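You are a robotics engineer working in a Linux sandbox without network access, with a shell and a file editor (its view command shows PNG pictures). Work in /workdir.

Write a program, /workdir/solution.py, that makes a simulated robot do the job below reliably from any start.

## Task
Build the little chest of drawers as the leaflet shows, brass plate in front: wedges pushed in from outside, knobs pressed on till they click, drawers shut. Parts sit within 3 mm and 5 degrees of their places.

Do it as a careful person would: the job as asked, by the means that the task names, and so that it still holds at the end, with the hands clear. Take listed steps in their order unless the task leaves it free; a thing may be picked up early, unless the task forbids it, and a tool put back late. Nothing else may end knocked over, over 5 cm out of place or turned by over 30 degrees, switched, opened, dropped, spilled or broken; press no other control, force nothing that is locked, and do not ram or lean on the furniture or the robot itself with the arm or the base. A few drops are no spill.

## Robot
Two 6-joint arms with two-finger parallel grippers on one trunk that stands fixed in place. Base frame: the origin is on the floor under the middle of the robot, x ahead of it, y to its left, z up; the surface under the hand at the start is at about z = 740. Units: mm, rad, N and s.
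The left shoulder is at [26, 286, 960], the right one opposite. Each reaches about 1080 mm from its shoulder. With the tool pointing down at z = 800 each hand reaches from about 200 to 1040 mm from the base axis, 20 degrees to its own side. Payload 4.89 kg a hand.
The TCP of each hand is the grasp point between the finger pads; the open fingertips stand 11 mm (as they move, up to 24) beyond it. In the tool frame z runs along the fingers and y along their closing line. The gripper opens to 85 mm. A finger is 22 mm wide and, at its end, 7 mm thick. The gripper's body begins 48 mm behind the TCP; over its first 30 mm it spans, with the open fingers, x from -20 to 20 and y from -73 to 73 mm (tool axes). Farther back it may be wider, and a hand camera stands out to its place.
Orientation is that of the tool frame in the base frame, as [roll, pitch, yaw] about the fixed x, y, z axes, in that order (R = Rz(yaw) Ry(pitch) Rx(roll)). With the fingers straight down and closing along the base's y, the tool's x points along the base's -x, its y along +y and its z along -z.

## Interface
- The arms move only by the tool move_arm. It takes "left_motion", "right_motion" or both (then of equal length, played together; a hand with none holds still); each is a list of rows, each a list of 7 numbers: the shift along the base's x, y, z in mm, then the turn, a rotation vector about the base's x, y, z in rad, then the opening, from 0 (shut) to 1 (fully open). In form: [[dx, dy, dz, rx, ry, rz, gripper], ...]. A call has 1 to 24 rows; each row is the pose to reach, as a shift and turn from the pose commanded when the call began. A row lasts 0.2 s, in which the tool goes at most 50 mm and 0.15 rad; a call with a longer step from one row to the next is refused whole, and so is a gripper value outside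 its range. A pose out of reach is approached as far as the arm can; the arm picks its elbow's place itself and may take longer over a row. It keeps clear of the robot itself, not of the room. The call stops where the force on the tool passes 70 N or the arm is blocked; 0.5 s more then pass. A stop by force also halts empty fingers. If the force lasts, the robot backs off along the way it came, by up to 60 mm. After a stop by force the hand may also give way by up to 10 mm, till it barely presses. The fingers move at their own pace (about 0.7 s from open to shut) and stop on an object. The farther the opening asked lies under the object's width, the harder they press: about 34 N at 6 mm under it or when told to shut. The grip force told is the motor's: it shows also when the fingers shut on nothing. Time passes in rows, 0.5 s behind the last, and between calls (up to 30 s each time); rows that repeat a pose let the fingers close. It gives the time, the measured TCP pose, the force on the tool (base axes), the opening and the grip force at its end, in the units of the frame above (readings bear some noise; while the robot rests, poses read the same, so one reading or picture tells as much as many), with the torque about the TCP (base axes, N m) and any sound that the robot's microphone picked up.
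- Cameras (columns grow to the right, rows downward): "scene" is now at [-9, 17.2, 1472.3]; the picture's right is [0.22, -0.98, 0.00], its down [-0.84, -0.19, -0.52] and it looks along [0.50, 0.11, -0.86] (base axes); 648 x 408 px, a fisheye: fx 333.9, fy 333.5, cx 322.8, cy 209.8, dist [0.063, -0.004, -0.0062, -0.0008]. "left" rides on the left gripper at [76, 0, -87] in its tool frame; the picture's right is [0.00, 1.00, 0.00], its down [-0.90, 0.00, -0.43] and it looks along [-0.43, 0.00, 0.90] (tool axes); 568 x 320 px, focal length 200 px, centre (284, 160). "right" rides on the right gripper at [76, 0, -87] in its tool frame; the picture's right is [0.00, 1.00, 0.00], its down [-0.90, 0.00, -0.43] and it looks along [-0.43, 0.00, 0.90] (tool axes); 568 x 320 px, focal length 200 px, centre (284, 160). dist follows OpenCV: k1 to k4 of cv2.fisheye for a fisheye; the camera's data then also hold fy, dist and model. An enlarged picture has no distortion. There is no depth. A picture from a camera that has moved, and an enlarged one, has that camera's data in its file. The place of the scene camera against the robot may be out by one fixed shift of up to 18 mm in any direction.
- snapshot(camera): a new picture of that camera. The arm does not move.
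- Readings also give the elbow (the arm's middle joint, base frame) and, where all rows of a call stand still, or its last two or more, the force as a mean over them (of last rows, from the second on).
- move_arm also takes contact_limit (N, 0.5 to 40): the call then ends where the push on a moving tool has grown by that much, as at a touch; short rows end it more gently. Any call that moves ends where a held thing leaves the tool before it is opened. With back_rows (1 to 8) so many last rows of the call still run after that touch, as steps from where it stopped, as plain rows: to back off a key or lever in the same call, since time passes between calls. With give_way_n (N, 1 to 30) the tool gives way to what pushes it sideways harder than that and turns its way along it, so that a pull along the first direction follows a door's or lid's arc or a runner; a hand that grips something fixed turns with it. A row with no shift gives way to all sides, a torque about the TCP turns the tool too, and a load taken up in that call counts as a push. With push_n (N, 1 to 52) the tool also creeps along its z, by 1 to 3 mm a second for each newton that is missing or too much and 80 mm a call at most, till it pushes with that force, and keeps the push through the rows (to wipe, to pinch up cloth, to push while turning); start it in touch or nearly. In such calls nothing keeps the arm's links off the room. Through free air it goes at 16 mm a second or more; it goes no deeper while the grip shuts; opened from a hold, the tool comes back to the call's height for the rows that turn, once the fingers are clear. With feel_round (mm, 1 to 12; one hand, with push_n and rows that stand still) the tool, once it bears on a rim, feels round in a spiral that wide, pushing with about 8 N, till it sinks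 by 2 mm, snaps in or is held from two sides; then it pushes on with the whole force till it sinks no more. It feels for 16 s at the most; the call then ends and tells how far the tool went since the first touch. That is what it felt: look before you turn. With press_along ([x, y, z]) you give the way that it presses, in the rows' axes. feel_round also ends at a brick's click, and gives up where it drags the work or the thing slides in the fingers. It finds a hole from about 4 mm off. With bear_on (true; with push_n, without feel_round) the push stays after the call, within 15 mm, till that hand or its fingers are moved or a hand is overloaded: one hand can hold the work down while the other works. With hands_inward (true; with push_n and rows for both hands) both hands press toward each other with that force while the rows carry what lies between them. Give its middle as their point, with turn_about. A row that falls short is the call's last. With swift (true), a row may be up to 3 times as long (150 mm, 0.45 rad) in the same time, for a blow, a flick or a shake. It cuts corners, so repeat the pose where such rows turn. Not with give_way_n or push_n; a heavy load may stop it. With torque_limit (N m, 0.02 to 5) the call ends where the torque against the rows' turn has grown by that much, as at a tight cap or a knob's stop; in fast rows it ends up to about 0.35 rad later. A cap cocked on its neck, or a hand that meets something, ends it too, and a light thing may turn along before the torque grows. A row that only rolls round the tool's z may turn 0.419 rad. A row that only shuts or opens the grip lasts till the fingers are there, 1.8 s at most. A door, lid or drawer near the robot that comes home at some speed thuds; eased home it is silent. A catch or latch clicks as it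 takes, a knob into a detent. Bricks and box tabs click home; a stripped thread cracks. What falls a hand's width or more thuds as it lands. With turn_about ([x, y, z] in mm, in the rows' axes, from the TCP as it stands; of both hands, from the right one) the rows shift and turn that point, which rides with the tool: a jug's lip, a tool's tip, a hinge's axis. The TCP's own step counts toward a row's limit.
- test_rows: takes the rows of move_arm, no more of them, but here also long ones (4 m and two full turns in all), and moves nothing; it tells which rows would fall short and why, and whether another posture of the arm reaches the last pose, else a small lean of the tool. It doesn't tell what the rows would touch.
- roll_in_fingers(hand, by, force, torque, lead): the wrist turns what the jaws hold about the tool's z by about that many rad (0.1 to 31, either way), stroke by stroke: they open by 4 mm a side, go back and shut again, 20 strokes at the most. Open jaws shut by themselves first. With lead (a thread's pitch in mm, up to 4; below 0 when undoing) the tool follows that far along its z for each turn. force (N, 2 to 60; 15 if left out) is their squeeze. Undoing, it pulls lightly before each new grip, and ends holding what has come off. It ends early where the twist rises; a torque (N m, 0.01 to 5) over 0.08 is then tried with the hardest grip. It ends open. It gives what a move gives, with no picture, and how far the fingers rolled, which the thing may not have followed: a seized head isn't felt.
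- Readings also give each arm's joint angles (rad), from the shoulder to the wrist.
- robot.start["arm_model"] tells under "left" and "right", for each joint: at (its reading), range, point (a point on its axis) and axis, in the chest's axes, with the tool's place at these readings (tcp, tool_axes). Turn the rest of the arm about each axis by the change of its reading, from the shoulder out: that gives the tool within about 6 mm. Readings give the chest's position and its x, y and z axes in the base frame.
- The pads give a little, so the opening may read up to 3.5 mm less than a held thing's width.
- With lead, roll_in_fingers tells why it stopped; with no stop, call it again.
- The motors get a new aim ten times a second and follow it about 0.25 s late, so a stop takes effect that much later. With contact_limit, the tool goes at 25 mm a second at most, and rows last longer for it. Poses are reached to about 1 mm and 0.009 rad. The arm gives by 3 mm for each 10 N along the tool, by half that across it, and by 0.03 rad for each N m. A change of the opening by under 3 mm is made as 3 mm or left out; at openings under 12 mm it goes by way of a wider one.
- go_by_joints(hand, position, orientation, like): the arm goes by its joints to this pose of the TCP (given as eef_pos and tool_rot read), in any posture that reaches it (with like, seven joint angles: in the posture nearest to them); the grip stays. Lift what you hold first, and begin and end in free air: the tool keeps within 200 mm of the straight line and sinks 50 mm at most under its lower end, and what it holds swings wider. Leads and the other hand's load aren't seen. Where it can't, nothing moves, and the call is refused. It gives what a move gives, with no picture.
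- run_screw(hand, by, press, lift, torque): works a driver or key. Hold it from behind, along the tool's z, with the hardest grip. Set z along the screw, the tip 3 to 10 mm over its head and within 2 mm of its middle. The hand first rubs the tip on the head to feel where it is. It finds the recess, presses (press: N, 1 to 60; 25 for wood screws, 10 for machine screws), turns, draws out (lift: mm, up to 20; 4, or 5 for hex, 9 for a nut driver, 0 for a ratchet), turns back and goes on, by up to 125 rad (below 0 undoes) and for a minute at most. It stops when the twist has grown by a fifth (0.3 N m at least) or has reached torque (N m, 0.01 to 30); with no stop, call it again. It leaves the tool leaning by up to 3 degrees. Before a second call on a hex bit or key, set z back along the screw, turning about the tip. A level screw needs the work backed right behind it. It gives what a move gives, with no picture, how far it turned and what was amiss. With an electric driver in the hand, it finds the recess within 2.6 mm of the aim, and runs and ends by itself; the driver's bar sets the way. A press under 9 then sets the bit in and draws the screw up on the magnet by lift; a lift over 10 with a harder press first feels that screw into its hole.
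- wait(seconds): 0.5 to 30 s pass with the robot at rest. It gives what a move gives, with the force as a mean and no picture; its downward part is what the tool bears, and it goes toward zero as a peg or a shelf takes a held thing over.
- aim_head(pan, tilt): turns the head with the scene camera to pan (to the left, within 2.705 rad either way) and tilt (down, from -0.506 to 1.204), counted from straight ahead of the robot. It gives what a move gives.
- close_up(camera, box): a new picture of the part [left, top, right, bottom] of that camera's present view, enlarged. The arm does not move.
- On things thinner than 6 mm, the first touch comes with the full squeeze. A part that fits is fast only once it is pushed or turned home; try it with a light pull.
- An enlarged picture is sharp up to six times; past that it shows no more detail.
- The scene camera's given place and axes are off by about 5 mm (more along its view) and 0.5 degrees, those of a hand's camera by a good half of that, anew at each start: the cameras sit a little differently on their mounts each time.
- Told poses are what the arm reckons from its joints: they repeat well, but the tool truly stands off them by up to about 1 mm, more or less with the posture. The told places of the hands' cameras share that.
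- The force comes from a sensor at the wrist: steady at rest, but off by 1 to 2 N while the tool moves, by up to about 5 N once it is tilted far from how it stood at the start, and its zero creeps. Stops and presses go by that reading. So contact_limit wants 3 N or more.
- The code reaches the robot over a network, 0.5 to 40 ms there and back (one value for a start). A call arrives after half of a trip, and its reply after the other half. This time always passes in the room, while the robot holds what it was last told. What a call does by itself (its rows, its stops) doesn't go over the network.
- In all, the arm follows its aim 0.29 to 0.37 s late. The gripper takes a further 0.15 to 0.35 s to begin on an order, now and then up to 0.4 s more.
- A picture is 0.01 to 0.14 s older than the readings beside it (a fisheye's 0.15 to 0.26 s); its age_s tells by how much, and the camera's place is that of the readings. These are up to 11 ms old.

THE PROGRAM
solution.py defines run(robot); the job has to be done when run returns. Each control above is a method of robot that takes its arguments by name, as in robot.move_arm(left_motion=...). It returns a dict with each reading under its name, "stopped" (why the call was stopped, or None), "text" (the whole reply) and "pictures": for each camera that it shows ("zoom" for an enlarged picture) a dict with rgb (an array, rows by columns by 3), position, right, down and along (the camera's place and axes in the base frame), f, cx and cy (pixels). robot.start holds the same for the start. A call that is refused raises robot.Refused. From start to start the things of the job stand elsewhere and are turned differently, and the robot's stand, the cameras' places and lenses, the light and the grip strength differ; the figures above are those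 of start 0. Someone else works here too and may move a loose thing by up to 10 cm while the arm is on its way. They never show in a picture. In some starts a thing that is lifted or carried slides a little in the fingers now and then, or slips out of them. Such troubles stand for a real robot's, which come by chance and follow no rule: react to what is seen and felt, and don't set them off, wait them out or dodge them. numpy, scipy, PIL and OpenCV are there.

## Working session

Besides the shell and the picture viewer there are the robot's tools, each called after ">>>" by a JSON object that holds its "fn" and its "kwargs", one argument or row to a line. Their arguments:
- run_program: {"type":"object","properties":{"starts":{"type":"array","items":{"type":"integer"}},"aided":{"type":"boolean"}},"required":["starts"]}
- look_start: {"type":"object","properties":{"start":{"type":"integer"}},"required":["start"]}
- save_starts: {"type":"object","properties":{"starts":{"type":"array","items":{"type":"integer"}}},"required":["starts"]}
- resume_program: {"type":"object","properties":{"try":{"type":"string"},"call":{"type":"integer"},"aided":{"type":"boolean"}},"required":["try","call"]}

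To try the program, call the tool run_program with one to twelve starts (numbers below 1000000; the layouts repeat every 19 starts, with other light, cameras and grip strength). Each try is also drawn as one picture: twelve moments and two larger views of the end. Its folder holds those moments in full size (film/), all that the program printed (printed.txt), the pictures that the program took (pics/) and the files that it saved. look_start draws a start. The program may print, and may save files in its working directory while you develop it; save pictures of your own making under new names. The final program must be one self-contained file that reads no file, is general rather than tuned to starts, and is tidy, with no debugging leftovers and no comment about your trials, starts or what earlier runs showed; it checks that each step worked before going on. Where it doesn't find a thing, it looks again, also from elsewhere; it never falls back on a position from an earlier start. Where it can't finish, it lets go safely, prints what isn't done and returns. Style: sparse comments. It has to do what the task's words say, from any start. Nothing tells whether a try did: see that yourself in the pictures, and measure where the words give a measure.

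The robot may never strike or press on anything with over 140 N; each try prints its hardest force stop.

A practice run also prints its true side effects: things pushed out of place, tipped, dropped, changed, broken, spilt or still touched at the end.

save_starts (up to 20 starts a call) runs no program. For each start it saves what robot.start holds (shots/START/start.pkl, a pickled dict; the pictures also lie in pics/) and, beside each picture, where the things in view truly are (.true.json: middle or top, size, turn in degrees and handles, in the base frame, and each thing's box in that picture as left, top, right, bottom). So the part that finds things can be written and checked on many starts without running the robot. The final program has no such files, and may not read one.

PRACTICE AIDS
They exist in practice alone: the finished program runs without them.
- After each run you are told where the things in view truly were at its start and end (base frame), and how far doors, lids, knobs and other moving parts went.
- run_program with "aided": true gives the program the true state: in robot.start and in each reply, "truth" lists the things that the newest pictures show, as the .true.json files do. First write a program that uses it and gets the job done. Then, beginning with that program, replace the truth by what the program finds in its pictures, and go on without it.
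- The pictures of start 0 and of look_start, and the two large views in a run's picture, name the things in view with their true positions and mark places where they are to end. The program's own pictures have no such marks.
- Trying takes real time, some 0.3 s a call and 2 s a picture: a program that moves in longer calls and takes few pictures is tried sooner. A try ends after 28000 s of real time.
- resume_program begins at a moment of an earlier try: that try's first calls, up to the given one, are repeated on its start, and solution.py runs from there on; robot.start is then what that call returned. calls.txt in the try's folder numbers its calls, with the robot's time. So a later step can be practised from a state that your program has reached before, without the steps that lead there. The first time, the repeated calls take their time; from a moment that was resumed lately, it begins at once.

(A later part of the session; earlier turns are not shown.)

```bash
cd /workdir; sed -n 260,480p src/i_crew.py
```

```text
                raise Failed(f'the {pair[i].kind} is not to be seen')
            for k, fit in found.items():
                fits[k, i], pair[i].pose = fit, fit.pose
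        spreads = [leeway(shifts, turns, frame, lever), leeway((14, 14, 1), (0.2, 0.2, 4))]
        poses = reconciled(views, fits, guesses, spreads)
        for k, i in fits:
            others = rest + [(pair[1 - i].shape, poses[k, 1 - i])]
            fits[k, i] = Fit([views[k]], pair[i].shape, poses[k, i], CLOSE, others, search=False)
        poses = reconciled(views, fits, guesses, spreads)
        thing.pose, chest.pose, chest.pixel, chest.sure = poses[0, 0], poses[0, 1], None, True
        note('  measure', (step_between(guesses[0], thing.pose) * [1, 1, 1, 57, 57, 57]).round(1), step_between(guesses[1], chest.pose)[:3].round(1), step_between(poses[0, 0], poses[1, 0])[:3].round(1))
        for k in views: show(f'{thing.kind} {k}', views[k], [(pair[i].shape, poses[k, i]) for i in (0, 1)])
        return (1, 0) in fits

    def examine(self, hand, slot, shoves=()):
        """Measures how the fingers hold their part, which takes the other hand's view; tells whether that showed it."""
        self.link.rest()
        thing, pinch, slack = hand.thing, hand.pose @ shift(z=16), 9 + 4 * min(self.streak, 2)
        slips = [shift(z=-12)] + [pinch @ turn(Y, angle) @ inv(pinch) for angle in (*both(14), *both(28))]
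        for starts in ((slips, shoves), ((), ()), ((), ())):
            before = thing.pose = hand.pose @ hand.grip
            seen = self.measure(hand, thing, slot, (slack, 1, slack), (0.8, 8, 0.8), pinch, starts)
            if not seen:
                thing.pose = before
            hand.grip = inv(hand.pose) @ thing.pose
            if np.all(np.array(gap_between(before, thing.pose)) < 4):
                break
        return seen

    # ---- handling

    def grasp(self, plan):
        hand, thing, hold = plan.hand, plan.thing, plan.hold
        note('take', thing.kind, hand.name, plan.cost, thing.pose[:3, 3])
        self.make_way(hand)
        hand.mishaps[thing.kind] += 1
        self.travel(hand, backed(thing.pose @ plan.alike @ plan.grip, HOVER), hold.opening)
        hand.mishaps[thing.kind] -= 1
        self.inspect(hand, thing)
        tool = thing.pose @ plan.alike @ plan.grip
        if self.room(hand).body_gap(hold.body, tool) < 0.3:
            raise Failed(f'the fingers have no room at the {thing.kind}')
        hand.hold, hand.way_out, thing.pixel = hold, backed(tool, HOVER), None
        hand.settle(backed(tool, 22), 0.6)
        hand.glide(hand.corrected(tool), pace=5, contact_limit=6)
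        note('  at grasp', step_between(tool, hand.pose)[:3], hand.reading('ft_force'))
        if gap_between(hand.pose, tool)[0] > 2.5:
            hand.mishaps[thing.kind] += 1
            raise self.forget(thing)
        # Shutting on nothing would drive the fingertips into the table.
        hand.set_fingers(max(hold.width - 7, 0))
        note('  width', hand.width, hand.reading('ft_force'))
        if not hand.holds() or not -4.5 < hand.width - hold.width < 3.5:
            hand.set_fingers(hold.opening)
            hand.mishaps[thing.kind] += 1
            raise self.forget(thing)
        hand.grip = shift(*place(inv(hand.pose), tool[:3, 3]) * (1, 0, 1)) @ inv(plan.grip)
        hand.thing, hand.source, hand.way_out, hand.opening = thing, thing.pose @ plan.alike, None, 0
        self.scene.remove(thing)

    def take(self, plan):
        self.grasp(plan)
        plan.hand.glide(raised(plan.hand.aim, 30), pace=10)

    def let_go(self, hand):
        thing, thing.pose = hand.thing, hand.pose @ hand.grip
        hand.thing, hand.way_out = None, backed(hand.aim, HOVER)
        self.scene.add(thing)
        hand.set_fingers(hand.hold.opening)
        hand.withdraw()

    def set_down(self, hand, pose, anyhow=False):
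        """Lowers the held thing to the pose and lets it go; only if told to anyhow where it touches down too soon."""
        thing, tool = hand.thing, pose @ inv(hand.grip)
        self.make_way(hand)
        self.travel(hand, raised(tool, 25))
        hand.way_out, tries = hand.aim, nudges(pose, Z) if self.scene.in_seat(thing.kind, pose) else [LEVEL]
        if not hand.feel_in(raised(tool, 25), raised(tool, -2), 6, tries, 6.5) and not anyhow:
            raise Failed(f'something lies under the {thing.kind}')
        note('  down', (hand.pose @ hand.grip)[2, 3] - pose[2, 3], hand.reading('ft_force'))
        self.let_go(hand)
        thing.pose = pose
        self.inspect(hand, thing)

    def bring(self, plan, pose):
        """Carries a thing to the pose; the rack or the block is slid there, once at most, with what stands in it."""
        hand, thing = plan.hand, plan.thing
        if thing.kind not in SEATS:
            self.take(plan)
            return self.set_down(hand, pose)
        riders = {part: inv(thing.pose) @ part.pose for part in self.scene.riders(thing)}
        self.grasp(plan)
        self.slid.add(thing.kind)
        try:
            hand.follow(straight(hand.aim, pose @ inv(hand.grip), 4, 2), contact_limit=15)
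            note('  dragged', step_between(pose, hand.pose @ hand.grip) * [1, 1, 1, 57, 57, 57], hand.reading('ft_force'))
        finally:
            self.let_go(hand)
            for part, seat in riders.items():
                part.pose, part.pixel = thing.pose @ seat, None
        self.inspect(hand, thing)

    def carry(self, thing, poses):
        plan = grasp_plan(self.scene, self.hands, [thing], poses)
        if plan is None:
            raise Failed(f'there is no way to move the {thing.kind}')
        self.bring(plan, poses[plan.goal])

    def free_spots(self, thing, site):
        """A few spots on the table with room round them, clear of the chest's site and within reach of both hands."""
        spots = box(np.arange(330, 800, 15), np.arange(-400, 400, 15), (TABLE,))
        spots = spots[self.scene.table.margin(spots) > thing.shape.radius + 20]
        taken = self.scene.besides(thing) + [(SHAPES['cover'], site @ shift(y=y)) for y in (0, -110)]
        points = np.vstack([place(pose, shape.cloud[::8]) for shape, pose in taken] + [self.scene.clutter(self.head.view)])
        room = cdist(spots[:, :2], points[:, :2]).min(1) - thing.shape.radius
        reach = np.max([np.linalg.norm((spots - hand.shoulder)[:, :2], axis=1) for hand in self.hands], axis=0)
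        cost = 4 * np.exp(-room / 30) + np.exp((reach - 860) / 50) + 0.002 * np.linalg.norm(spots - thing.middle, axis=1)
        chosen = []
        for i in np.argsort(cost):
            if room[i] > 8 and len(chosen) < 2 and all(np.linalg.norm(spots[i] - spot) > 90 for spot in chosen):
                chosen.append(spots[i])
        if not chosen:
            raise Failed(f'there is no room for the {thing.kind}')
        return chosen

    def laid_out(self, thing, rest, level=TABLE):
        """Poses of the thing, turned so, at free spots and with all headings."""
        return [shift(*spot[:2]) @ turn(Z, heading) @ resting(thing.shape, rest, level)
                for spot in self.free_spots(thing, self.chest.pose) for heading in range(0, 360, 30)]

    def other_poses(self, thing):
        """Lists of poses to which the thing might be brought, the easiest list first."""
        middle = shift(*thing.middle[:2])
        if thing.kind not in SEATS:
            return [self.laid_out(thing, rest) for rest in [thing.pose] + RESTS.get(thing.kind, [])[:3]]
        room = Room(None, None, self.scene.besides(thing, *self.scene.riders(thing)))
        steps = [np.zeros(3)] + [place(turn(Z, heading), 41 * X) for heading in range(0, 360, 45)]
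        poses = [shift(*step) @ middle @ turn(Z, angle) @ inv(middle) @ thing.pose
                 for step in steps for angle in (0, -12, 12, -22, 22)]
        poses = [pose for pose in poses[1:] if self.scene.table.margin(place(pose, thing.shape.corners)).min() > 5
                 and all(room.body_gap(thing.shape, raised(one, 6), 6) > 4 for one in straight(thing.pose, pose, 12))]
        return [poses] if poses and thing.kind not in self.slid else []

    def rearrange(self, mover, cost_of, limit):
        """Brings the mover to where the cost is lowest, if that and the move stay under the limit; tells whether it did."""
        home = mover.pose
        if grasp_plan(self.scene, self.hands, [mover], [home]) is None:
            return False
        for poses in self.other_poses(mover):
            costs = []
            for pose in poses:
                self.scene.move(mover, pose)
                costs.append(cost_of())
            self.scene.move(mover, home)
            plan = grasp_plan(self.scene, self.hands, [mover], poses, goal_costs=costs)
            note('  rearrange', mover.kind, limit, min(costs), plan and plan.cost)
            if plan and plan.cost < limit:
                self.bring(plan, poses[plan.goal])
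                return True
            if plan:
                break
        return False

    def ease(self, thing, judge, limit):
        """Moves the thing, the rack that it stands in, or the block that crowds it, for a plan cheaper than the limit."""
        def cost_of_plan():
            plan = judge([thing])
            return plan.cost if plan else np.inf

        def crowding():
            return 8 * np.exp(block.shape.depth(place(inv(block.pose) @ thing.pose, thing.shape.cloud)).max() / 15)

        if thing.spins and thing.pose[2, 2] < 0:
            # No grip turns a knob from its head onto its side, so it is set down at a slant and tips over.
            self.carry(thing, self.laid_out(thing, turn(X, 115), TABLE + 5))
            return True
        for holder in self.scene.things:
            if thing in self.scene.riders(holder):
                return self.rearrange(holder, cost_of_plan, limit)
        for block in self.scene.all('knob block'):
            if crowding() > 4 and self.rearrange(block, crowding, limit):
                return True
        return self.rearrange(thing, cost_of_plan, limit)

    def eased_plan(self, things, judge):
        """The judge's plan for one of the things, after up to two moves that make it easier."""
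        for moves in range(3):
            plan = judge(things)
            limit = plan.cost - 1 if plan else np.inf
            if limit < 4.5 or moves == 2 or not any(self.ease(thing, judge, limit) for thing in things):
                return plan

    def steady(self, hand, passing):
        """Holds the chest down by its handle, clear of the other hand's poses; tells whether there was room for that."""
        top, room, options = self.chest.pose @ shift(z=HEIGHT + 34), self.room_beside(hand, passing), []
        for heading, tilt, spin in itertools.product(range(0, 360, 30), (0, 20, 35, 48), range(0, 360, 90)):
            tool = pointing(heading, tilt) @ turn(Z, spin)
            tips = place(tool, box(both(11), both(7), (fingertip(0),)))
            tool = shift(*top[:3, 3] - tips[tips[:, 2] < tips[:, 2].min() + 0.1].mean(0)) @ tool
            posture = Posture(hand.shoulder, tool)
            if posture.possible:
                crowding = 8 * np.exp(-ball_gap(posture.balls(0), room.other_arm) / 25)
                options.append((posture.strain() + (tilt / 30) ** 2 + crowding, tool))
        options.sort(key=lambda option: option[0])
        free = (tool for _, tool in options if room.gap(raised(tool, 8), gripper(0, 0)) > 6)
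        for tool in itertools.islice(free, 6):
            try:
                self.travel(hand, raised(tool, 18), 0)
            except Failed:
                continue
            hand.way_out = raised(tool, 30)
            hand.glide(raised(tool, -8), pace=4, contact_limit=6)
            if hand.pose[2, 3] < tool[2, 3] - 6:
                raise Failed('the fingers did not meet the handle')
            hand.follow([hand.aim] * 12, push_n=32, press_along=[0.0, 0.0, -1.0], bear_on=True)
            note('  steady', step_between(tool, hand.pose)[:3], hand.reading('ft_force'), Posture(hand.shoulder, tool).tilt)
            return True
        note('  NO STEADY')
        return False
```

```bash
cd /workdir; cat src/j_job.py
```

```text
# ---------------------------------------------------------------- the job

class Job(Crew):
    def __init__(self, robot):
        super().__init__(robot)
        self.steps, self.sited, self.courier, self.misses = list(PLACES), False, None, 0

    def site_plinth(self):
        """Stands the plinth where both hands can work at its front."""
        site, in_the_way = best_site(self.scene, self.hands)
        note('site at', site[:3, 3], heading_of(site[:3, 0]))
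        for thing in in_the_way:
            thing.stays = True
            self.carry(thing, [shift(*(self.free_spots(thing, site)[0] - thing.middle)[:2]) @ thing.pose])
        self.carry(self.chest, [site])
        self.sited = self.chest

    def offset(self, thing, slot):
        """Shift and turn of the thing from the slot, in the chest's axes."""
        return step_between(slot, inv(self.chest.pose) @ thing.pose)

    def shortfall(self, thing, slot, way):
        """How far the thing has yet to go along the way; endless if it is not in line with the slot."""
        offset = self.offset(thing, slot)
        in_line = np.linalg.norm(np.cross(offset[:3], way)) < 3 and np.linalg.norm(offset[3:]) < rad(5)
        return -offset[:3] @ way if in_line and offset[:3] @ way < 3 else np.inf

    def fetch(self, kind, slot, way):
        """Takes up a part so that it can go into the slot; returns the hand."""
        fitting, direction = FITTINGS[kind], self.chest.pose[:3, :3] @ way
        goals = [shift(*-direction * fitting.short) @ self.chest.pose @ slot @ alike for alike in ALIKE[kind]]

        def judge(things):
            return grasp_plan(self.scene, self.hands, things, goals, direction, fitting.lean, fitting.run - fitting.short)

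        if not self.scene.all(kind):
            raise Failed(f'no {kind} is to be seen')
        # A knob that lies is the hardest to hold, so it goes first, to the lower drawers, where the fingers have most room.
        lower_knob = kind == 'knob' and slot[2, 3] < SHELF_LEVEL
        lying = [thing for thing in self.scene.all(kind) if lower_knob and thing.pose[2, 2] < 0.9]
        plan = lying and self.eased_plan(lying, judge) or self.eased_plan(self.scene.all(kind), judge)
        if plan is None:
            for thing in self.scene.all(kind):
                self.forget(thing)  # it may not lie as it seemed to
            raise Failed(f'there is no way to take the {kind}')
        change = ALIKE[kind][plan.goal]
        self.take(plan._replace(grip=change @ plan.grip, alike=plan.alike @ inv(change)))
        return plan.hand

    def sighted_hole(self, hand, slot, tool):
        """The held knob's slot as its hole shows it, from just under or over the tool pose; the drawers have play."""
        room, guess = self.room(hand), self.chest.pose @ slot
        for pose in (raised(tool, height) for height in (-12, 0, 30)):
            knob = [(hand.thing.shape, pose @ hand.grip)]
            if room.gap(pose, hand.body) > 4 and len(edge_slopes(hand.imagined(pose), HOLE_RIM, guess, knob)) > 42:
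                hand.settle(pose, 1.0, contact_limit=10)
                view = hand.look(place(guess, HOLE_RIM.points))
                fit = Fit([view], HOLE_RIM, guess, leeway((4, 0, 3), (0, 0, 0), self.chest.pose), knob)
                note('  hole', step_between(tool, pose)[2], fit.count, fit.match, (inv(self.chest.pose) @ fit.pose - slot)[:3, 3])
                show('hole', view, [(HOLE_RIM, fit.pose)])
                if fit.match > 0.6:
                    return inv(self.chest.pose) @ fit.pose
        return slot

    def insert(self, hand, slot, way):
        """Leads the held part into the chest as far as the fingers can, and lets it go; a knob only once it has clicked."""
        thing, helper = hand.thing, self.other(hand)
        fitting, level, knob = FITTINGS[thing.kind], not way[2], thing.kind == 'knob'

        def tool(short):
            return self.chest.pose @ shift(*(Z * fitting.play - way * short)) @ slot @ inv(hand.grip)

        away = fitting.run + (18 if level else 25)
        self.make_way(hand)
        self.travel(hand, tool(away))
        for attempt in range(4):
            passing = [tool(away), tool(fitting.short), backed(tool(fitting.short), HOVER)]
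            for rank in range(0, 6, 2):
                self.watch(helper, passing, thing, rank + 3 * (attempt // 2) + self.streak)
                if self.examine(hand, slot):
                    break
            room, direction = self.room(hand), self.chest.pose[:3, :3] @ way
            short = next((short for short in np.linspace(fitting.short, fitting.short * 1.3, 4)
                          if room.body_gap(hand.hold.body, tool(short), 1) > 0), None)
            if short is None:
                self.courier = None
                raise Failed(f'the {thing.kind} has shifted too far in the fingers')
            held = level and (attempt > 0 or knob) and self.steady(helper, passing)
            if held and self.sees_chest(hand):
                self.examine(hand, slot)  # the chest creeps as it is pressed down
            if knob:
                slot = self.sighted_hole(hand, slot, tool(away))
            tries = np.roll(nudges(self.chest.pose, way, 1.7 if knob else 1.1), min(1 - self.misses, 0), axis=0)
            tries = tries[:1 + 4 * min(self.misses, 2) * (held or not level)]
            hand.way_out, clicks = tool(away), self.link.clicks
            inside = max(fitting.inside, short) if level else fitting.inside
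            entered = hand.feel_in(tool(fitting.run + 3), tool(inside), fitting.force, tries, 2.0 if knob else 3.5)
            note('  entered', attempt, entered, short, step_between(tool(inside), hand.pose)[:3] @ self.chest.pose[:3, :3], hand.reading('ft_force'))
            if entered and knob:
                hand.press(direction, FIRM + 3 * min(self.misses, 2), 12)
            if self.link.clicks > clicks if knob else entered and inside < 0:
                self.let_go(hand)
                return helper.withdraw()
            helper.withdraw()
            if entered and not knob:
                if held:
                    self.watch(helper, passing, thing)
                self.examine(hand, slot, [shift(*direction * (fitting.run - inside))] * level)
                corners = thing.shape.corners
                out = (place(self.chest.pose @ slot, corners) - place(thing.pose, corners)) @ direction
                note('  seen', self.offset(thing, slot) * [1, 1, 1, 57, 57, 57], out.min(), out.max(), inside)
                if (out.mean() if level else out.max()) < inside + 4:
                    rest = max(out.mean() - short, 0) if level else out.max() + 1.5
                    hand.glide(shift(*direction * rest) @ hand.aim, pace=4, contact_limit=fitting.force)
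                    return self.let_go(hand)
            hand.withdraw()
            self.misses += 1
        raise Failed(f'the {thing.kind} does not go in')

    def push_home(self, hand, thing, slot, way, force):
        """Pushes a part the rest of its way with the shut fingertips; returns the hand that did it."""
        face = place(slot, FACES[thing.kind]) + 14 * Z * (thing.kind == 'drawer' and slot[2, 3] < 1)
        out, direction = self.shortfall(thing, slot, way), self.chest.pose[:3, :3] @ way

        def tool(short, tilt, spin):
            tips = self.chest.pose @ shift(*face - short * way) @ pointing(heading_of(way), tilt)
            return tips @ shift(11, 0, -fingertip(0)) @ turn(Z, spin)

        first = self.hands[int(way[0] < 0)] if way[0] else hand
        for pusher, alone in ((first, first is not hand), (first, True), (self.other(first), True)):
            if alone:
                self.make_way(pusher)
            room, helper = self.room(pusher, thing), self.other(pusher)
            for stance in itertools.product((10, 3, 18) if thing.kind == 'wedge' else (42, 35, 50, 28), (0, 180)):
                start, end = tool(out + 12, *stance), tool(-0.8, *stance)
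                if not (room.clears(start, gripper(0, 0)) and room.clears(tool(3, *stance), gripper(0, 0))):
                    continue
                self.travel(pusher, start, 0)
                pusher.way_out = backed(shift(*-6 * direction) @ end, HOVER)
                if force and self.steady(helper, [start, end, pusher.way_out]):
                    pusher.glide(pusher.corrected(tool(3, *stance)), pace=4, contact_limit=8)
                    pusher.press(direction, force, 12)
                else:
                    pusher.glide(pusher.corrected(end), pace=4, contact_limit=8)
                note('  pushed', stance, step_between(end, pusher.pose)[:3] @ self.chest.pose[:3, :3], pusher.reading('ft_force'))
                pusher.way_out, thing.pose = backed(shift(*-6 * direction) @ pusher.aim, HOVER), self.chest.pose @ slot
                pusher.withdraw()
                helper.withdraw()
                return pusher
        raise Failed(f'there is no room to push the {thing.kind}')

    def seat(self, hand, thing, slot, way, clicks):
        """Checks, by its click or by sight, that a part is home; one that goes in sideways is pushed till it is."""
        kind = thing.kind
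        for pushes in range(4):
            if kind == 'knob' and self.link.clicks > clicks:
                return
            if pushes or kind == 'knob':
                self.watch(self.other(hand), [], thing)
            frame = shift(*(thing.pose - self.chest.pose)[:3, 3]) @ self.chest.pose
            self.measure(hand, thing, slot, 1.5 + 5 * np.abs(way), (2, 2, 2), frame)
            out = self.shortfall(thing, slot, way)
            note('  sits', self.offset(thing, slot) * [1, 1, 1, 57, 57, 57])
            pressed = pushes > 0 or kind not in ('wedge', 'knob')
            if pressed and out < (2.2 if pushes < 2 and not way[2] else 3):
                return
            if way[2] or out > FITTINGS[kind].run or pushes == 3:
                break
            firm = kind in ('wedge', 'knob') or pushes > 0 and out > 4
            hand = self.push_home(hand, thing, slot, way, firm * (FIRM + 6 * (pushes + (kind == 'knob'))))
        raise Failed(f'the {kind} does not sit in its place')

    def lodged(self, kind, slot, way):
        """The part that is known to be in the slot, or on its way into it."""
        deep = 3 if way[2] else FITTINGS[kind].run - 2
        return next((thing for thing in self.scene.all(kind) if self.shortfall(thing, slot, way) < deep), None)

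    def visit_slot(self, kind, slot, way):
        point = place(self.chest.pose @ slot, SHAPES[kind].middle)
        if way[2]:
            return self.visit(point, 25, 250, heading_of(self.chest.pose[:3, 1]) + (0, 40, -40)[self.streak % 3])
        direction = self.chest.pose[:3, :3] @ way
        heading = heading_of(direction) + (0, 25, -25)[self.streak % 3]
        return self.visit(point - 0.5 * FITTINGS[kind].run * direction, 35, 230, heading)

    def look_in_chest(self, kind, slot, way):
        """Looks for a missing part all along its way in."""
        hand, chest, scene = self.visit_slot(kind, slot, way), self.chest, self.scene
        if hand is None:
            raise Failed(f'no hand can look for the {kind} in the chest')
        view, found = hand.look(swollen(chest, 40)), []
        fit = Fit([view], chest.shape, chest.pose, leeway((14, 14, 2), (0.3, 0.3, 4)), scene.besides(chest))
        if scene.sureness(view, chest, fit) < 0.4:
            raise Failed('the chest is not to be seen')
        chest.pose = fit.pose
        for short in range(0, FITTINGS[kind].run + 1, 10):
            thing = Thing(kind, chest.pose @ shift(*-short * way) @ slot)
            fit = Fit([view], thing.shape, thing.pose, leeway(2 + 5 * np.abs(way), (3, 3, 3), chest.pose), scene.besides())
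            found.append((scene.sureness(view, thing, fit) * (fit.count > 25), fit.pose))
        sureness, pose = max(found, key=lambda one: one[0])
        note('  in chest', kind, np.array([one[0] for one in found]))
        if sureness > 0.5:
            scene.things.append(Thing(kind, pose))
        show('in chest', view, scene.besides())

    def mount(self, kind, slot, way):
        thing, clicks = self.lodged(kind, slot, way), self.link.clicks
        if thing and not self.courier:
            hand = self.visit_slot(kind, slot, way)
            if hand is None:
                raise Failed(f'no hand can get a view of the {kind}')
            self.watch(self.other(hand), [], thing)
        else:
            hand = self.courier = self.courier or self.fetch(kind, slot, way)
            thing = hand.thing
            self.insert(hand, slot, way)
            self.courier = None
        try:
            self.seat(hand, thing, slot, way, clicks)
        except TROUBLES:
            self.forget(thing)
            raise
        self.scene.build_in(thing, slot)

    def back_out(self, hand):
        if hand.thing:
            self.link.call('wait', seconds=1.0)
        if hand.thing and not hand.holds():
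            self.scene.wanted[hand.thing.kind] += 1
            hand.thing, self.lost_at = None, place(hand.pose @ hand.grip, hand.thing.shape.middle)
        if self.courier is hand and not hand.thing:
            self.courier = None
        hand.withdraw()

    def put_back(self, hand):
        """Sets a held part down where it came from or, if it now sits wrongly in the fingers for that, at a free spot."""
        thing = hand.thing
        if not thing:
            return
        hand.mishaps[thing.kind] += 1
        self.make_way(hand)
        room, rests = self.room(hand), [hand.source, *RESTS.get(thing.kind, [])[:1], hand.pose @ hand.grip]
        for pose in itertools.chain([hand.source], (pose for rest in rests for pose in self.laid_out(thing, rest))):
            lowest = place(pose @ inv(hand.grip), hand.hold.body.corners)[:, 2].min()
            pose = raised(pose, max(TABLE - lowest, 0))
            tool = pose @ inv(hand.grip)
            if room.body_gap(hand.body, tool, 1) > -1 and room.reaches(raised(tool, 25)):
                return self.set_down(hand, pose, anyhow=True)
        raise Failed(f'there is no place to put the {thing.kind} down')

    def take_stock(self):
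        """Finds out where everything is, at the start and after a setback."""
        for hand in self.hands:
            self.back_out(hand)
        found = self.overview()
        if self.scene.all('plinth'):
            for hand in self.hands:
                if hand.lens is None:
                    self.calibrate(hand)
        for thing in list(self.scene.things):
            easily_mistaken = thing.shape.radius < 30 and not self.scene.in_seat(thing.kind, thing.pose)
            if thing.kind != 'leaflet' and not thing.sure and (easily_mistaken or self.sited and thing in found):
                self.confirm(thing)
        if self.sited and self.scene.all('plinth') and self.scene.missing(self.steps[0][0]) > 0:
            self.look_in_chest(*self.steps[0])
        self.hunt()
        if self.streak % 3 == 0:
            self.courier = None
        for hand in self.hands:
            if hand is not self.courier:
                self.put_back(hand)
        for hand in self.hands:
            if hand.lens is None:
                self.calibrate(hand)
        bare = len(self.steps) == len(PLACES)
        if bare and self.sited is not self.chest and not self.courier and not self.lodged(*self.steps[0]):
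            self.site_plinth()

    def finish(self):
        """Leaves the hands empty and clear of everything."""
        for action, hand in itertools.product((self.back_out, self.put_back, self.put_back, self.park), self.hands):
            with contextlib.suppress(*TROUBLES):
                action(hand)

    def build(self):
        setbacks = 0
        while self.steps and self.streak < 8 and setbacks < 25:
            try:
                if self.streak or not self.sited:
                    self.take_stock()
                checkpoint(self)
                self.mount(*self.steps[0])
                self.steps, self.streak, self.misses = self.steps[1:], 0, 0
            except TROUBLES as trouble:
                print('Setback:', trouble)
                trace(self, trouble)
                self.streak, setbacks = self.streak + 1, setbacks + 1
        self.finish()
        print('Not done: ' + ', '.join(kind for kind, _, _ in self.steps) if self.steps else 'The chest is built.')


def run(robot):
    Job(robot).build()
```

```bash
cd /workdir; cat src/g_hand.py; cat src/f_arm.py
```

```text
class Link:
    """The robot and its latest readings."""

    def __init__(self, robot):
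        self.robot, self.readings, self.rested, self.clicks = robot, robot.start, True, 0

    def call(self, name, **arguments):
        count_call()
        try:
            reply = getattr(self.robot, name)(**arguments)
        except self.robot.Refused as refusal:
            raise Failed(f'the robot refused: {refusal}') from None
        truly(reply, name)
        sounds = [line for line in reply['text'].splitlines() if line.startswith('heard')]
        self.clicks += any('snap' in sound or 'click' in sound for sound in sounds)
        if 'left_eef_pos' in reply:
            self.readings, self.rested = reply, name == 'wait'
        return reply

    def rest(self):
        """Lets the arms creep to their end, so that the readings go with the next picture."""
        if not self.rested:
            self.call('wait', seconds=0.6)

    def close_up(self, camera, box):
        return self.call('close_up', camera=camera, box=[int(round(edge)) for edge in box])['pictures']['zoom']


class Head:
    """The head's camera, whose told place is put right by what the hands see."""
    DOUBT = np.array([12, 12, 5, 0.008, 0.008, 0.008])

    def __init__(self, link):
        self.link, self.view, self.rise, self.error, self.anchors = link, None, 0.0, np.zeros(6), {}

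    def look(self):
        self.link.call('aim_head', pan=0.0, tilt=0.9)
        self.link.rest()
        self.view = View(stitched([self.link.close_up('scene', (left, top, left + 190, top + 190))
                                   for left in (138, 318) for top in (25, 205)]))
        self.view.colours = Colours(self.view, table_tint(self.view.rgb))
        return self.amend(self.error)

    def amend(self, error):
        self.error, self.view.pose = error, moved(raised(self.view.told, self.rise), error)
        return self.view

    def learn(self, things):
        """Learns from the things that are sure, and shifts the others to match."""
        seen = [thing for thing in things if thing.pixel is not None]
        self.anchors.update({thing: np.r_[thing.pixel, thing.middle] for thing in seen if thing.sure})
        pairs = np.reshape(list(self.anchors.values()), (-1, 5))

        def misses(error):
            return np.r_[error / self.DOUBT, (self.amend(error).project(pairs[:, 2:]) - pairs[:, :2]).ravel()]

        self.amend(least_squares(misses, self.error, x_scale=self.DOUBT, loss='soft_l1', f_scale=2.0).x)
        for thing in seen:
            if not thing.sure:
                thing.pose = shift(*self.view.on_plane(thing.pixel, thing.middle[2]) - thing.middle) @ thing.pose


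class Hand:
    def __init__(self, link, name):
        start = link.robot.start
        self.link, self.name = link, name
        self.shoulder = np.add(start['chest position'], start['arm_model'][name]['point'][0])
        self.berth = shift(360, np.sign(self.shoulder[1]) * 450, 1100) @ pointing()
        self.camera = View(start['pictures'][name])
        self.mount = inv(self.pose) @ self.camera.told
        self.lens, self.tint = None, None
        self.aim, self.opening = self.pose, SPAN
        self.thing, self.grip, self.hold, self.source = None, None, None, None
        self.way_out, self.mishaps = None, collections.Counter()

    def reading(self, name):
        return np.array(self.link.readings[f'{self.name}_{name}'], float)

    @property
    def pose(self):
        pose = shift(*self.reading('eef_pos'))
        pose[:3, :3] = Rotation.from_euler('xyz', self.reading('tool_rot')).as_matrix()
        return pose

    @property
    def width(self):
        return float(self.reading('grip_width'))

    @property
    def body(self):
        width = round(self.width if self.thing else self.opening)
        return gripper(width, width)

    @property
    def load(self):
        return (self.thing.shape, self.grip) if self.thing else None

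    def balls(self):
        return Posture(self.shoulder, self.pose).balls(self.width)

    def holds(self):
        return self.width > 2.5

    def follow(self, poses, opening=None, loaded=False, **options):
        """Moves through the poses; tells whether a touch ended the move."""
        self.opening = self.opening if opening is None else opening
        for first in range(0, len(poses), 20):
            part = poses[first:first + 20]
            rows = [[*map(float, step_between(self.aim, pose)), float(np.clip(self.opening / SPAN, 0, 1))] for pose in part]
            reply = self.link.call('move_arm', **{f'{self.name}_motion': rows}, **options)
            heard(reply)
            astray = gap_between(self.pose, part[-1])[0] > (25 if loaded else 6)
            self.aim = self.pose if reply['stopped'] or astray or 'push_n' in options else part[-1]
            if self.thing and (not self.holds() or 'left the tool' in (reply['stopped'] or '')):
                raise Failed(f'the {self.thing.kind} slipped out of the {self.name} hand')
            if options and (reply['stopped'] or astray):
                return True
            if reply['stopped'] or astray:
                raise Failed(f"the {self.name} hand was stopped: {reply['stopped'] or 'it fell short'}")
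        return False

    def glide(self, pose, opening=None, pace=24.0, **options):
        return self.follow(straight(self.aim, pose, pace) + [pose], opening, **options)

    def corrected(self, pose):
        """The aim that takes out the arm's present lag on the way to the pose."""
        return moved(pose, step_between(self.pose, self.aim))

    def settle(self, pose, tolerance=0.45, **options):
        if self.glide(pose, **options):
            raise Failed(f'the {self.name} hand met something on its way')
        for _ in range(3):
            distance, angle = gap_between(self.pose, pose)
            if distance < tolerance and angle < 0.2:
                break
            self.follow([self.corrected(pose)] * 2)

    def withdraw(self):
        """Leaves a tight place, or one at which the hand presses."""
        if self.way_out is not None:
            pose, self.way_out = self.way_out, None
            self.glide(pose, pace=10, loaded=True)
            self.aim = self.aim if gap_between(self.aim, self.pose)[0] < 3 else self.pose

    def feel_in(self, start, end, force, nudges, tolerance=3.5):
        """Goes from start to end, with one nudge after the other where it meets a rim; tells whether it got there."""
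        for k, nudge in enumerate(nudges):
            self.settle(nudge @ start, **({} if k else {'contact_limit': 10}))
            self.glide(self.corrected(nudge @ end), pace=3, contact_limit=force)
            note('   feel', step_between(nudge @ end, self.pose)[:3], self.reading('ft_force'))
            if gap_between(self.pose, nudge @ end)[0] < tolerance:
                return True
        return False

    def press(self, direction, force, depth):
        """Pushes on by up to the depth till it meets that force, then gives way till it barely presses."""
        free = self.reading('ft_force')
        self.glide(shift(*depth * direction) @ self.aim, pace=1.2, contact_limit=force)
        for _ in range(4):
            load = (free - self.reading('ft_force')) @ direction
            note('   press', load)
            if load < 2.5:
                break
            self.follow([shift(*-direction * load / 4.5) @ self.aim], loaded=True)
        self.aim = self.pose

    def set_fingers(self, opening):
        self.follow([self.aim], opening)

    def equip(self, view, tool, width=None):
        """Notes in the view what the hand itself hides."""
        view.blockers = [(fingers(round(width or self.width)), tool, 0.3), (PALM, tool, 0.0)]
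        return view

    def imagined(self, tool, width=None):
        """The camera's view from that tool pose, with no picture in it."""
        view = copy.copy(self.camera)
        view.pose = tool @ self.mount
        return self.equip(view, tool, width)

    def look(self, points=None):
        """A picture, enlarged to the points if there are any."""
        self.link.rest()
        if points is None:
            picture = self.link.call('snapshot', camera=self.name)['pictures'][self.name]
        else:
            pixels, size = self.imagined(self.pose).project(points), self.camera.size
            box = np.clip([pixels.min(0) - 3, pixels.max(0) + 3], 0, size)
            half = np.maximum((box[1] - box[0]) / 2, size / 11)
            middle = np.clip(box.mean(0), half, size - half)
            picture = self.link.close_up(self.name, np.r_[middle - half, middle + half])
        view = View({**picture, 'position': place(self.pose, self.mount[:3, 3])}, LEVEL if self.lens is None else self.lens)
        if self.tint is None:
            self.tint = table_tint(view.rgb)
        view.colours = Colours(view, self.tint)
        return self.equip(view, self.pose)

# ---------------------------------------------------------------- the arms

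SPAN = 85.0
UPPER_ARM, FOREARM, WRIST_OFFSET, WRIST_LINK, TOOL_LENGTH = 425.0, 392.0, 134.0, 100.0, 242.0
TRUNK = Body([box((-300, 166), both(560), (0, 800)), box((-200, 70), both(120), (0, 1550))])
PALM = Body([box(both(20), both(40), (-140, -48))])


def fingertip(opening):
    """How far the fingertips stand beyond the tool point."""
    return np.interp(opening, (0, 13, 30, 51, 60, 73, 85), (24.1, 24.7, 23.7, 20.9, 19.0, 15.4, 11.2))


@functools.lru_cache(None)
def gripper(least, most):
    """The room that the gripper takes at all openings between the two."""
    tip, inner, outer = fingertip(least), least / 2, most / 2
    solids = [hull(box(both(20), both(outer + 22), (tip - 45,)), box(both(20), both(max(outer + 30, 48)), (tip - 62,)),
                   box(both(20), both(62 + outer / 4), (-78,))),
              hull(ring(40, -78, 8), ring(48, -95, 8), ring(48, -140, 8)),
              hull(box((35,), both(24), (-122, -98)), box((97,), both(24), (-77,)), box((108,), both(24), (-101, -122)))]
    for side in (1, -1):
        solids += [box(both(11), (side * inner, side * (outer + 7)), (tip - 8, tip)),
                   box(both(11), (side * inner, side * (outer + 13.5)), (tip - 36, tip - 7.5)),
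                   hull(box(both(11), (side * inner, side * (outer + 13.5)), (tip - 32,)),
                        box(both(15), (side * inner, side * (outer + 30)), (tip - 43, tip - 56)))]
    return Body(solids)


@functools.lru_cache(None)
def fingers(opening):
    return Body(gripper(opening, opening).solids[3:])


class Posture:
    """The elbow-up posture of an arm for one tool pose or an array of them."""

    def __init__(self, shoulder, tools):
        side, along = np.sign(shoulder[1]), tools[..., :3, 2]
        self.shoulder, self.tools = shoulder, tools
        self.wrist = tools[..., :3, 3] - TOOL_LENGTH * along
        x, y = np.moveaxis(self.wrist - shoulder, -1, 0)[:2]
        self.radius = np.hypot(x, y)
        pan = np.arctan2(y, x) + side * np.arcsin(WRIST_OFFSET / np.maximum(self.radius, WRIST_OFFSET))
        self.outward = side * np.stack([-np.sin(pan), np.cos(pan), 0 * pan], -1)
        self.link = side * unit(np.cross(along, self.outward))
        self.line = self.wrist - WRIST_LINK * self.link + WRIST_OFFSET * self.outward - shoulder
        self.spare = UPPER_ARM + FOREARM - np.linalg.norm(self.line, axis=-1)
        link_x, link_y = ((self.link * tools[..., :3, axis]).sum(-1) for axis in (0, 1))
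        self.roll = np.degrees(np.arctan2(link_y, -link_x))
        self.tilt = np.degrees(np.arccos(np.clip(-along[..., 2], -1, 1)))
        self.possible = (self.spare > 10) & (self.spare < 650) & (np.abs(self.roll) < 168) & (self.tilt < 66)
        self.possible &= self.radius > 220  # with the wrist right over the shoulder, the elbow swings into the trunk

    def strain(self):
        stretch = 3 * np.exp(-self.spare.clip(0) / 35) + np.exp((self.spare - 610) / 25)
        return np.where(self.possible, stretch + 0.2 * (self.roll / 120) ** 2 + (self.roll / 165) ** 10, np.inf)

    def arm_balls(self):
        """Centres and radii of balls that cover the arm down to the gripper."""
        length = np.linalg.norm(self.line)
        ahead = (UPPER_ARM ** 2 - FOREARM ** 2 + length ** 2) / (2 * length)
        up = np.sign(self.shoulder[1]) * unit(np.cross(self.line, self.outward))
        elbow = self.shoulder + self.line * ahead / length + up * np.sqrt(max(UPPER_ARM ** 2 - ahead ** 2, 0))
        end, inward, along = self.shoulder + self.line, -WRIST_OFFSET * self.outward, self.tools[:3, 2]
        links = [(self.shoulder + inward, elbow + inward, 80, 8), (elbow + inward, elbow, 70, 3), (elbow, end, 52, 9),
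                 (end - 0.1 * inward, end + inward, 50, 5), (end + inward - 20 * self.link, self.wrist, 50, 4),
                 (self.wrist - 20 * along, self.wrist + 100 * along, 48, 5)]
        return np.vstack([np.c_[np.linspace(a, b, count), np.full(count, radius)] for a, b, radius, count in links])

    def balls(self, opening):
        hand = np.array([(0, 0, -105, 50), (0, 0, -62, 32), (80, 0, -99, 38), (48, 0, -110, 28)]
                        + [ball for y in (1, -1) for ball in ((0, y * 46, -62, 32), (0, y * (opening / 2 + 14), -25, 26),
                                                              (0, y * (opening / 2 + 5), 8, 20))], float)
        return np.vstack([self.arm_balls(), np.c_[place(self.tools, hand[:, :3]), hand[:, 3]]])


def ball_gap(some, others):
    return (cdist(some[:, :3], others[:, :3]) - some[:, 3:] - others[:, 3]).min()


def straight(a, b, length=45.0, angle=7.5):
    """Poses from a, left out, to b, in steps of at most that length and angle."""
    distance, degrees = gap_between(a, b)
    count, step = int(max(distance / length, degrees / angle)) + 1, step_between(a, b)
    return [moved(a, step * (i + 1) / count) for i in range(count)]


class Room:
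    """The free room for one hand among the things, the table, the wall behind it and the other arm."""
    ENOUGH = 20.0

    def __init__(self, hand, table, things, other_arm=None):
        self.hand, self.table, self.other_arm = hand, table, other_arm
        self.clouds = [place(pose, shape.cloud).T.astype(np.float32) for shape, pose in things]
        self.bounds = np.array([(*place(pose, shape.middle), shape.radius) for shape, pose in things]).reshape(-1, 4)

    def near(self, point, reach):
        close = np.linalg.norm(self.bounds[:, :3] - point, axis=1) < self.bounds[:, 3] + reach
        return np.hstack([self.clouds[i] for i in np.flatnonzero(close)] + [np.zeros((3, 0), np.float32)])

    def body_gap(self, body, pose, enough=ENOUGH):
        back = inv(pose).astype(np.float32)
        points = back[:3, :3] @ self.near(place(pose, body.middle), body.radius + enough) + back[:3, 3:]
        return body.gap_to(points, min(enough, place(pose, body.corners)[:, 2].min() - TABLE + 1.1))

    def tightness(self, body, pose):
        """A cost that grows as the body comes near to the things."""
        back = inv(pose).astype(np.float32)
        points = back[:3, :3] @ self.near(place(pose, body.middle), body.radius + 6) + back[:3, 3:]
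        return 1.5 * np.exp(1 - body.gap_to(points, 6) / 1.5)

    def arm_gap(self, tool):
        """The arm's least gap, less a margin for what the balls leave out."""
        posture = Posture(self.hand.shoulder, tool)
        if not posture.possible:
            return -np.inf
        balls = posture.balls(SPAN / 2)
        wrist = balls[17:-10]
        gaps = [(wrist[:, 2] - wrist[:, 3]).min() - TABLE - 15, -(TRUNK.depth(balls[11:, :3]) + balls[11:, 3]).max() - 10]
        if self.table is not None:
            gaps.append((self.table.high[1] - place(inv(self.table.pose), balls[:, :3])[:, 1] - balls[:, 3]).min())
        if self.other_arm is not None:
            gaps.append(ball_gap(balls, self.other_arm) - 5)
        points = self.near(posture.wrist, 200).T[::6]
        if len(points):
            gaps.append((cdist(wrist[:, :3], points).min(1) - wrist[:, 3]).min() - 8)
        return min(gaps)

    def gap(self, tool, body, load=None):
        load_gap = self.body_gap(load[0], tool @ load[1]) if load else np.inf
        return min(self.body_gap(body, tool), self.arm_gap(tool), load_gap)

    def clears(self, tool, body):
        return self.body_gap(body, tool, 1.6) > 1.5 and self.arm_gap(tool) > 1.5

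    def swing(self, a, b):
        """Poses from a to b on a straight line, the tool turning as the wrist's joints do."""
        rolls = [Posture(self.hand.shoulder, pose).roll for pose in (a, b)]
        poses = [a]
        for share in np.linspace(0, 1, 2 + int(max(abs(rolls[1] - rolls[0]), gap_between(a, b)[1]) / 25))[1:]:
            pose = a + share * (b - a)
            along = unit(pose[:3, 2])
            across = unit(np.cross(along, X))
            pose[:3, :3] = np.c_[np.cross(across, along), across, along]
            poses.append(pose @ turn(Z, np.interp(share, (0, 1), rolls) - Posture(self.hand.shoulder, pose).roll))
        path, last = [], a
        fine = [pose for p, q in zip(poses, poses[1:]) for pose in straight(p, q, 10, 1.7)]
        for before, pose in zip([a] + fine, fine):
            if np.any(np.array(gap_between(last, pose)) > (48, 8.3)):
                path.append(before)
                last = before
        return path + [b]

    def drawn_in(self, tool, pull):
        """The pose pulled towards the shoulder, as far as the arm has room to fold."""
        pull = np.clip(Posture(self.hand.shoulder, tool).radius - 290, 0, pull)
        return shift(*pull * unit((self.hand.shoulder - tool[:3, 3]) * (1, 1, 0))) @ tool

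    def path(self, a, b, body, load=None):
        """A free way from a to b that rises no higher than it must."""
        ends = min(self.gap(a, body, load), self.gap(b, body, load))
        kinds = (np.clip(ends - 1, 8, 14), max(a[2, 3], b[2, 3])), (4, max(a[2, 3], b[2, 3])), (np.clip(ends - 1, 1, 4), 0)
        for (need, level), height, pull in itertools.product(kinds, (0, 30, 60, 100, 150, 210, 280), (0, 90, 200)):
            tops = [self.drawn_in(raised(pose, max(level - pose[2, 3], 0) + height), pull) for pose in (a, b)]
            if not Posture(self.hand.shoulder, np.array(tops)).possible.all():
                continue
            middle = self.swing(*tops)
            checks = (pose for p, q in zip(tops[:1] + middle, middle) for pose in straight(p, q, 4 * need + 18, 9))
            if all(self.gap(pose, body, load) > need for pose in itertools.chain(tops, checks)):
                note('  path', need, level, height, pull) if need <= 4 else None
                legs = straight(a, tops[0], 24), straight(tops[1], b, 24)
                if all(self.gap(pose, body, load) > min(ends - 1, need, 6) for pose in legs[0] + legs[1]):
                    return straight(a, tops[0]) + middle + straight(tops[1], b)
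        raise Failed(f'no free way for the {self.hand.name} hand')

    def reaches(self, tool):
        """Whether the hand, as it is now, has a free way to the pose."""
        hand = self.hand
        try:
            return self.gap(tool, hand.body, hand.load) > 0 and bool(self.path(hand.aim, tool, hand.body, hand.load))
        except Failed:
            return False
```

```bash
cd /workdir; R=runs/032_start259999; grep -n -A60 '== .*wedge' $R/log.txt | cut -c1-220 | sed -n 1,130p; ls $R $R/seen | tail -80
```

```text
110:== call 212 clock 366.7 real 663 cpu 50: wedge
111-take wedge left 0.68 [ 633.83 -115.59  739.51]
112-  inspect wedge [0.86] 152 [-0.47  1.16  1.17 -0.    0.01  0.22]
113-  at grasp [ 0.26 -0.68  0.16] [-0.1  0.2  1.3]
114-  width 14.1 [ 0.3 -0.1  1. ]
115-  watch 20 [-0.54 -0.53 -0.49]
116-   fit plinth [0.71 0.57] [0.71 0.57] [0.71 0.58]
117-   fit wedge [0.75 0.7 ] [0.79 0.71] [0.73 0.7 ]
118-  measure [-0.1 -0.5 -0.1  0.2  0.  -0.3] [ 0.3 -0.7 -0.3] [ 0.7 -0.6  0.2]
119-   feel [ 0.44  0.21 -0.45] [-0.5  1.1 -0.6]
120-  entered 0 True 13.0 [-0.17  0.46 -0.45] [-0.5  1.1 -0.6]
121-   fit plinth [0.68 0.6 ] [0.68 0.6 ] [0.69 0.61]
122-   fit wedge [0.72 0.81] [0.77 0.76] [0.74 0.81]
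123-  measure [-0.  -0.3 -0.1  0.7  0.1  0.1] [-0.1  0.1 -0.1] [ 0.6 -1.   0.3]
124-  seen [-12.77   0.29   0.77   0.17   0.82   0.2 ] 12.54 12.79 13
125-   fit plinth [0.73 0.67] [0.73 0.67] [0.73 0.67]
126-   fit wedge [0.75 0.77] [0.76 0.78] [0.75 0.79]
127-  measure [ 0.  -0.4 -1.  -0.5 -0.4 -0.1] [ 0.2 -0.2  0.1] [ 0.5 -0.7  0.1]
128-  sits [-12.53   0.29  -0.27   0.48   0.3   -0.01]
129-  steady [ 0.31  0.12 -0.55] [-4.8 -2.3 32.1] 20.0
130-   press 4.68
131-   press 4.05
132-   press 1.66
133-  pushed (10, 0) [-0.77  0.42 -0.37] [1.1 2.2 0.5]
134-  watch 31 [-0.29 -0.25 -0.24]
135-   fit plinth [0.83 0.74] [0.83 0.74] [0.83 0.73]
136-   fit wedge [0.   0.78] [0.   0.78] [0.   0.79]
137-  measure [ 0.1 -0.4  0.   0.3  0.  -0.3] [ 0.5  0.6 -0.1] [ 0.9 -0.5  0.1]
138-  sits [ 0.88 -0.6   0.1   0.02  0.28 -0.24]
139:== call 261 clock 449.6 real 798 cpu 57: wedge
140-  rearrange wedge inf 0.72 2.12
141-take wedge right 2.12 [700.41  79.31 740.01]
142-  inspect wedge [0.85] 227 [ 0.54 -1.07  0.1   0.07  0.   -0.52]
143-  at grasp [0.15 0.39 3.15] [-0.2 -0.9  5.9]
144-SETBACK at call 268 Failed the wedge is not where it was | grasp:1836 < take:1849 < bring:1876 < rearrange:1945 < ease:1970 < <genexpr>:1977 < eased_plan:1977 < fetch:2049 < mount:2222
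145-missing {} gone []
146-  inspect wedge [0.76] 242 [-0.12  0.34 -0.01 -0.   -0.01  0.17]
147:== call 280 clock 491.5 real 871 cpu 67: wedge
148-  rearrange wedge inf 0.78 2.24
149-take wedge left 2.24 [700.98  79.64 739.85]
150-  inspect wedge [0.82] 227 [-0.14 -0.23  0.32  0.07 -0.   -0.06]
151-  at grasp [ 0.47 -0.08  3.79] [ 0.5 -1.   1.5]
152-SETBACK at call 287 Failed the wedge is not where it was | grasp:1836 < take:1849 < bring:1876 < rearrange:1945 < ease:1970 < <genexpr>:1977 < eased_plan:1977 < fetch:2049 < mount:2222
153-missing {} gone []
154-  inspect wedge [0.78] 242 [-0.44  0.27  0.01 -0.01 -0.01  0.19]
155:== call 299 clock 528.6 real 934 cpu 77: wedge
156-  rearrange wedge inf 2.72 6.12
157-take wedge right 6.12 [700.65  79.6  739.87]
158-  inspect wedge [0.83] 227 [ 0.49 -1.11  0.34  0.05 -0.01 -0.42]
159-  at grasp [0.37 0.33 2.94] [0.6 0.3 0.8]
160-SETBACK at call 309 Failed the wedge is not where it was | grasp:1836 < take:1849 < bring:1876 < rearrange:1945 < ease:1970 < <genexpr>:1977 < eased_plan:1977 < fetch:2049 < mount:2222
161-missing {} gone []
162-  inspect wedge [0.77] 242 [-0.27  0.21  0.02 -0.   -0.02  0.16]
163:== call 321 clock 574.9 real 1002 cpu 88: wedge
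164-  rearrange wedge inf 2.78 6.24
165-take wedge left 6.24 [700.83  79.41 739.99]
166-  inspect wedge [0.82] 227 [0.06 0.12 0.38 0.05 0.03 0.25]
167-  at grasp [0.3  0.7  3.49] [ 0.4 -0.5  1.7]
168-SETBACK at call 327 Failed the wedge is not where it was | grasp:1836 < take:1849 < bring:1876 < rearrange:1945 < ease:1970 < <genexpr>:1977 < eased_plan:1977 < fetch:2049 < mount:2222
169-missing {} gone []
170-  inspect wedge [0.78] 242 [-0.3   0.1   0.02 -0.   -0.02  0.21]
171:== call 339 clock 614.7 real 1081 cpu 102: wedge
172-  rearrange wedge inf 4.72 10.12
173-take wedge right 10.12 [700.76  79.35 740.  ]
174-  inspect wedge [0.81] 227 [ 0.31 -1.07  0.31  0.05  0.01 -0.38]
175-  at grasp [0.43 0.94 3.25] [1.3 0.8 3.5]
176-SETBACK at call 349 Failed the wedge is not where it was | grasp:1836 < take:1849 < bring:1876 < rearrange:1945 < ease:1970 < <genexpr>:1977 < eased_plan:1977 < fetch:2049 < mount:2222
177-missing {} gone []
178-  inspect wedge [0.78] 242 [-0.36  0.42 -0.   -0.01 -0.02  0.18]
179:== call 361 clock 662.6 real 1152 cpu 115: wedge
180-  rearrange wedge inf 4.78 10.24
181-take wedge left 10.24 [700.87  79.58 739.89]
182-  inspect wedge [0.81] 227 [ 0.12 -0.21  0.56  0.06  0.03  0.11]
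183-  at grasp [0.31 0.35 3.91] [ 0.5 -0.8  1.7]
184-SETBACK at call 370 Failed the wedge is not where it was | grasp:1836 < take:1849 < bring:1876 < rearrange:1945 < ease:1970 < <genexpr>:1977 < eased_plan:1977 < fetch:2049 < mount:2222
185-missing {} gone []
186-  inspect wedge [0.76] 242 [-0.51  0.33  0.   -0.01 -0.02  0.21]
187:== call 382 clock 703.4 real 1226 cpu 128: wedge
188-  rearrange wedge inf 6.72 14.12
189-take wedge right 14.12 [700.88  79.55 739.75]
190-  inspect wedge [0.85] 227 [ 0.26 -1.57  0.29  0.06  0.02 -0.18]
191-  at grasp [0.46 0.74 3.21] [0.3 0.6 0.3]
192-SETBACK at call 392 Failed the wedge is not where it was | grasp:1836 < take:1849 < bring:1876 < rearrange:1945 < ease:1970 < <genexpr>:1977 < eased_plan:1977 < fetch:2049 < mount:2222
193-missing {} gone []
194-  inspect wedge [0.75] 242 [-0.19  0.59  0.05 -0.01 -0.02  0.19]
195:== call 404 clock 753.9 real 1314 cpu 143: wedge
196-  rearrange wedge inf 6.78 14.24
197-take wedge left 14.24 [701.02  79.64 739.95]
198-  inspect wedge [0.82] 227 [-0.05 -0.24  0.31  0.07  0.02 -0.03]
199-  at grasp [-0.07 -0.78  3.99] [ 0.6 -0.5  1.1]
200-SETBACK at call 411 Failed the wedge is not where it was | grasp:1836 < take:1849 < bring:1876 < rearrange:1945 < ease:1970 < <genexpr>:1977 < eased_plan:1977 < fetch:2049 < mount:2222
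0175_back_0.jpg
0175_back_0.pkl
0175_back_1.jpg
0175_back_1.pkl
0182_back_0.jpg
0182_back_0.pkl
0182_back_1.jpg
0182_back_1.pkl
0189_inspect_cover.jpg
0189_inspect_cover.pkl
0202_cover_0.jpg
0202_cover_0.pkl
0202_cover_1.jpg
0202_cover_1.pkl
0212_cover_0.jpg
0212_cover_0.pkl
0212_cover_1.jpg
0212_cover_1.pkl
0217_inspect_wedge.jpg
0217_inspect_wedge.pkl
0230_wedge_0.jpg
0230_wedge_0.pkl
0230_wedge_1.jpg
0230_wedge_1.pkl
0238_wedge_0.jpg
0238_wedge_0.pkl
0238_wedge_1.jpg
0238_wedge_1.pkl
0244_wedge_0.jpg
0244_wedge_0.pkl
0244_wedge_1.jpg
0244_wedge_1.pkl
0261_wedge_0.jpg
0261_wedge_0.pkl
0261_wedge_1.jpg
0261_wedge_1.pkl
0266_inspect_wedge.jpg
0266_inspect_wedge.pkl
0277_overview.jpg
0277_overview.pkl
0280_inspect_wedge.jpg
0280_inspect_wedge.pkl
0285_inspect_wedge.jpg
0285_inspect_wedge.pkl
0296_overview.jpg
0296_overview.pkl
0299_inspect_wedge.jpg
0299_inspect_wedge.pkl
0304_inspect_wedge.jpg
0304_inspect_wedge.pkl
0318_overview.jpg
0318_overview.pkl
0321_inspect_wedge.jpg
0321_inspect_wedge.pkl
0325_inspect_wedge.jpg
0325_inspect_wedge.pkl
0336_overview.jpg
0336_overview.pkl
0339_inspect_wedge.jpg
0339_inspect_wedge.pkl
0344_inspect_wedge.jpg
0344_inspect_wedge.pkl
0358_overview.jpg
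0358_overview.pkl
0361_inspect_wedge.jpg
0361_inspect_wedge.pkl
0365_inspect_wedge.jpg
0365_inspect_wedge.pkl
0379_overview.jpg
0379_overview.pkl
0382_inspect_wedge.jpg
0382_inspect_wedge.pkl
0387_inspect_wedge.jpg
0387_inspect_wedge.pkl
0401_overview.jpg
0401_overview.pkl
0404_inspect_wedge.jpg
0404_inspect_wedge.pkl
0408_inspect_wedge.jpg
0408_inspect_wedge.pkl
```

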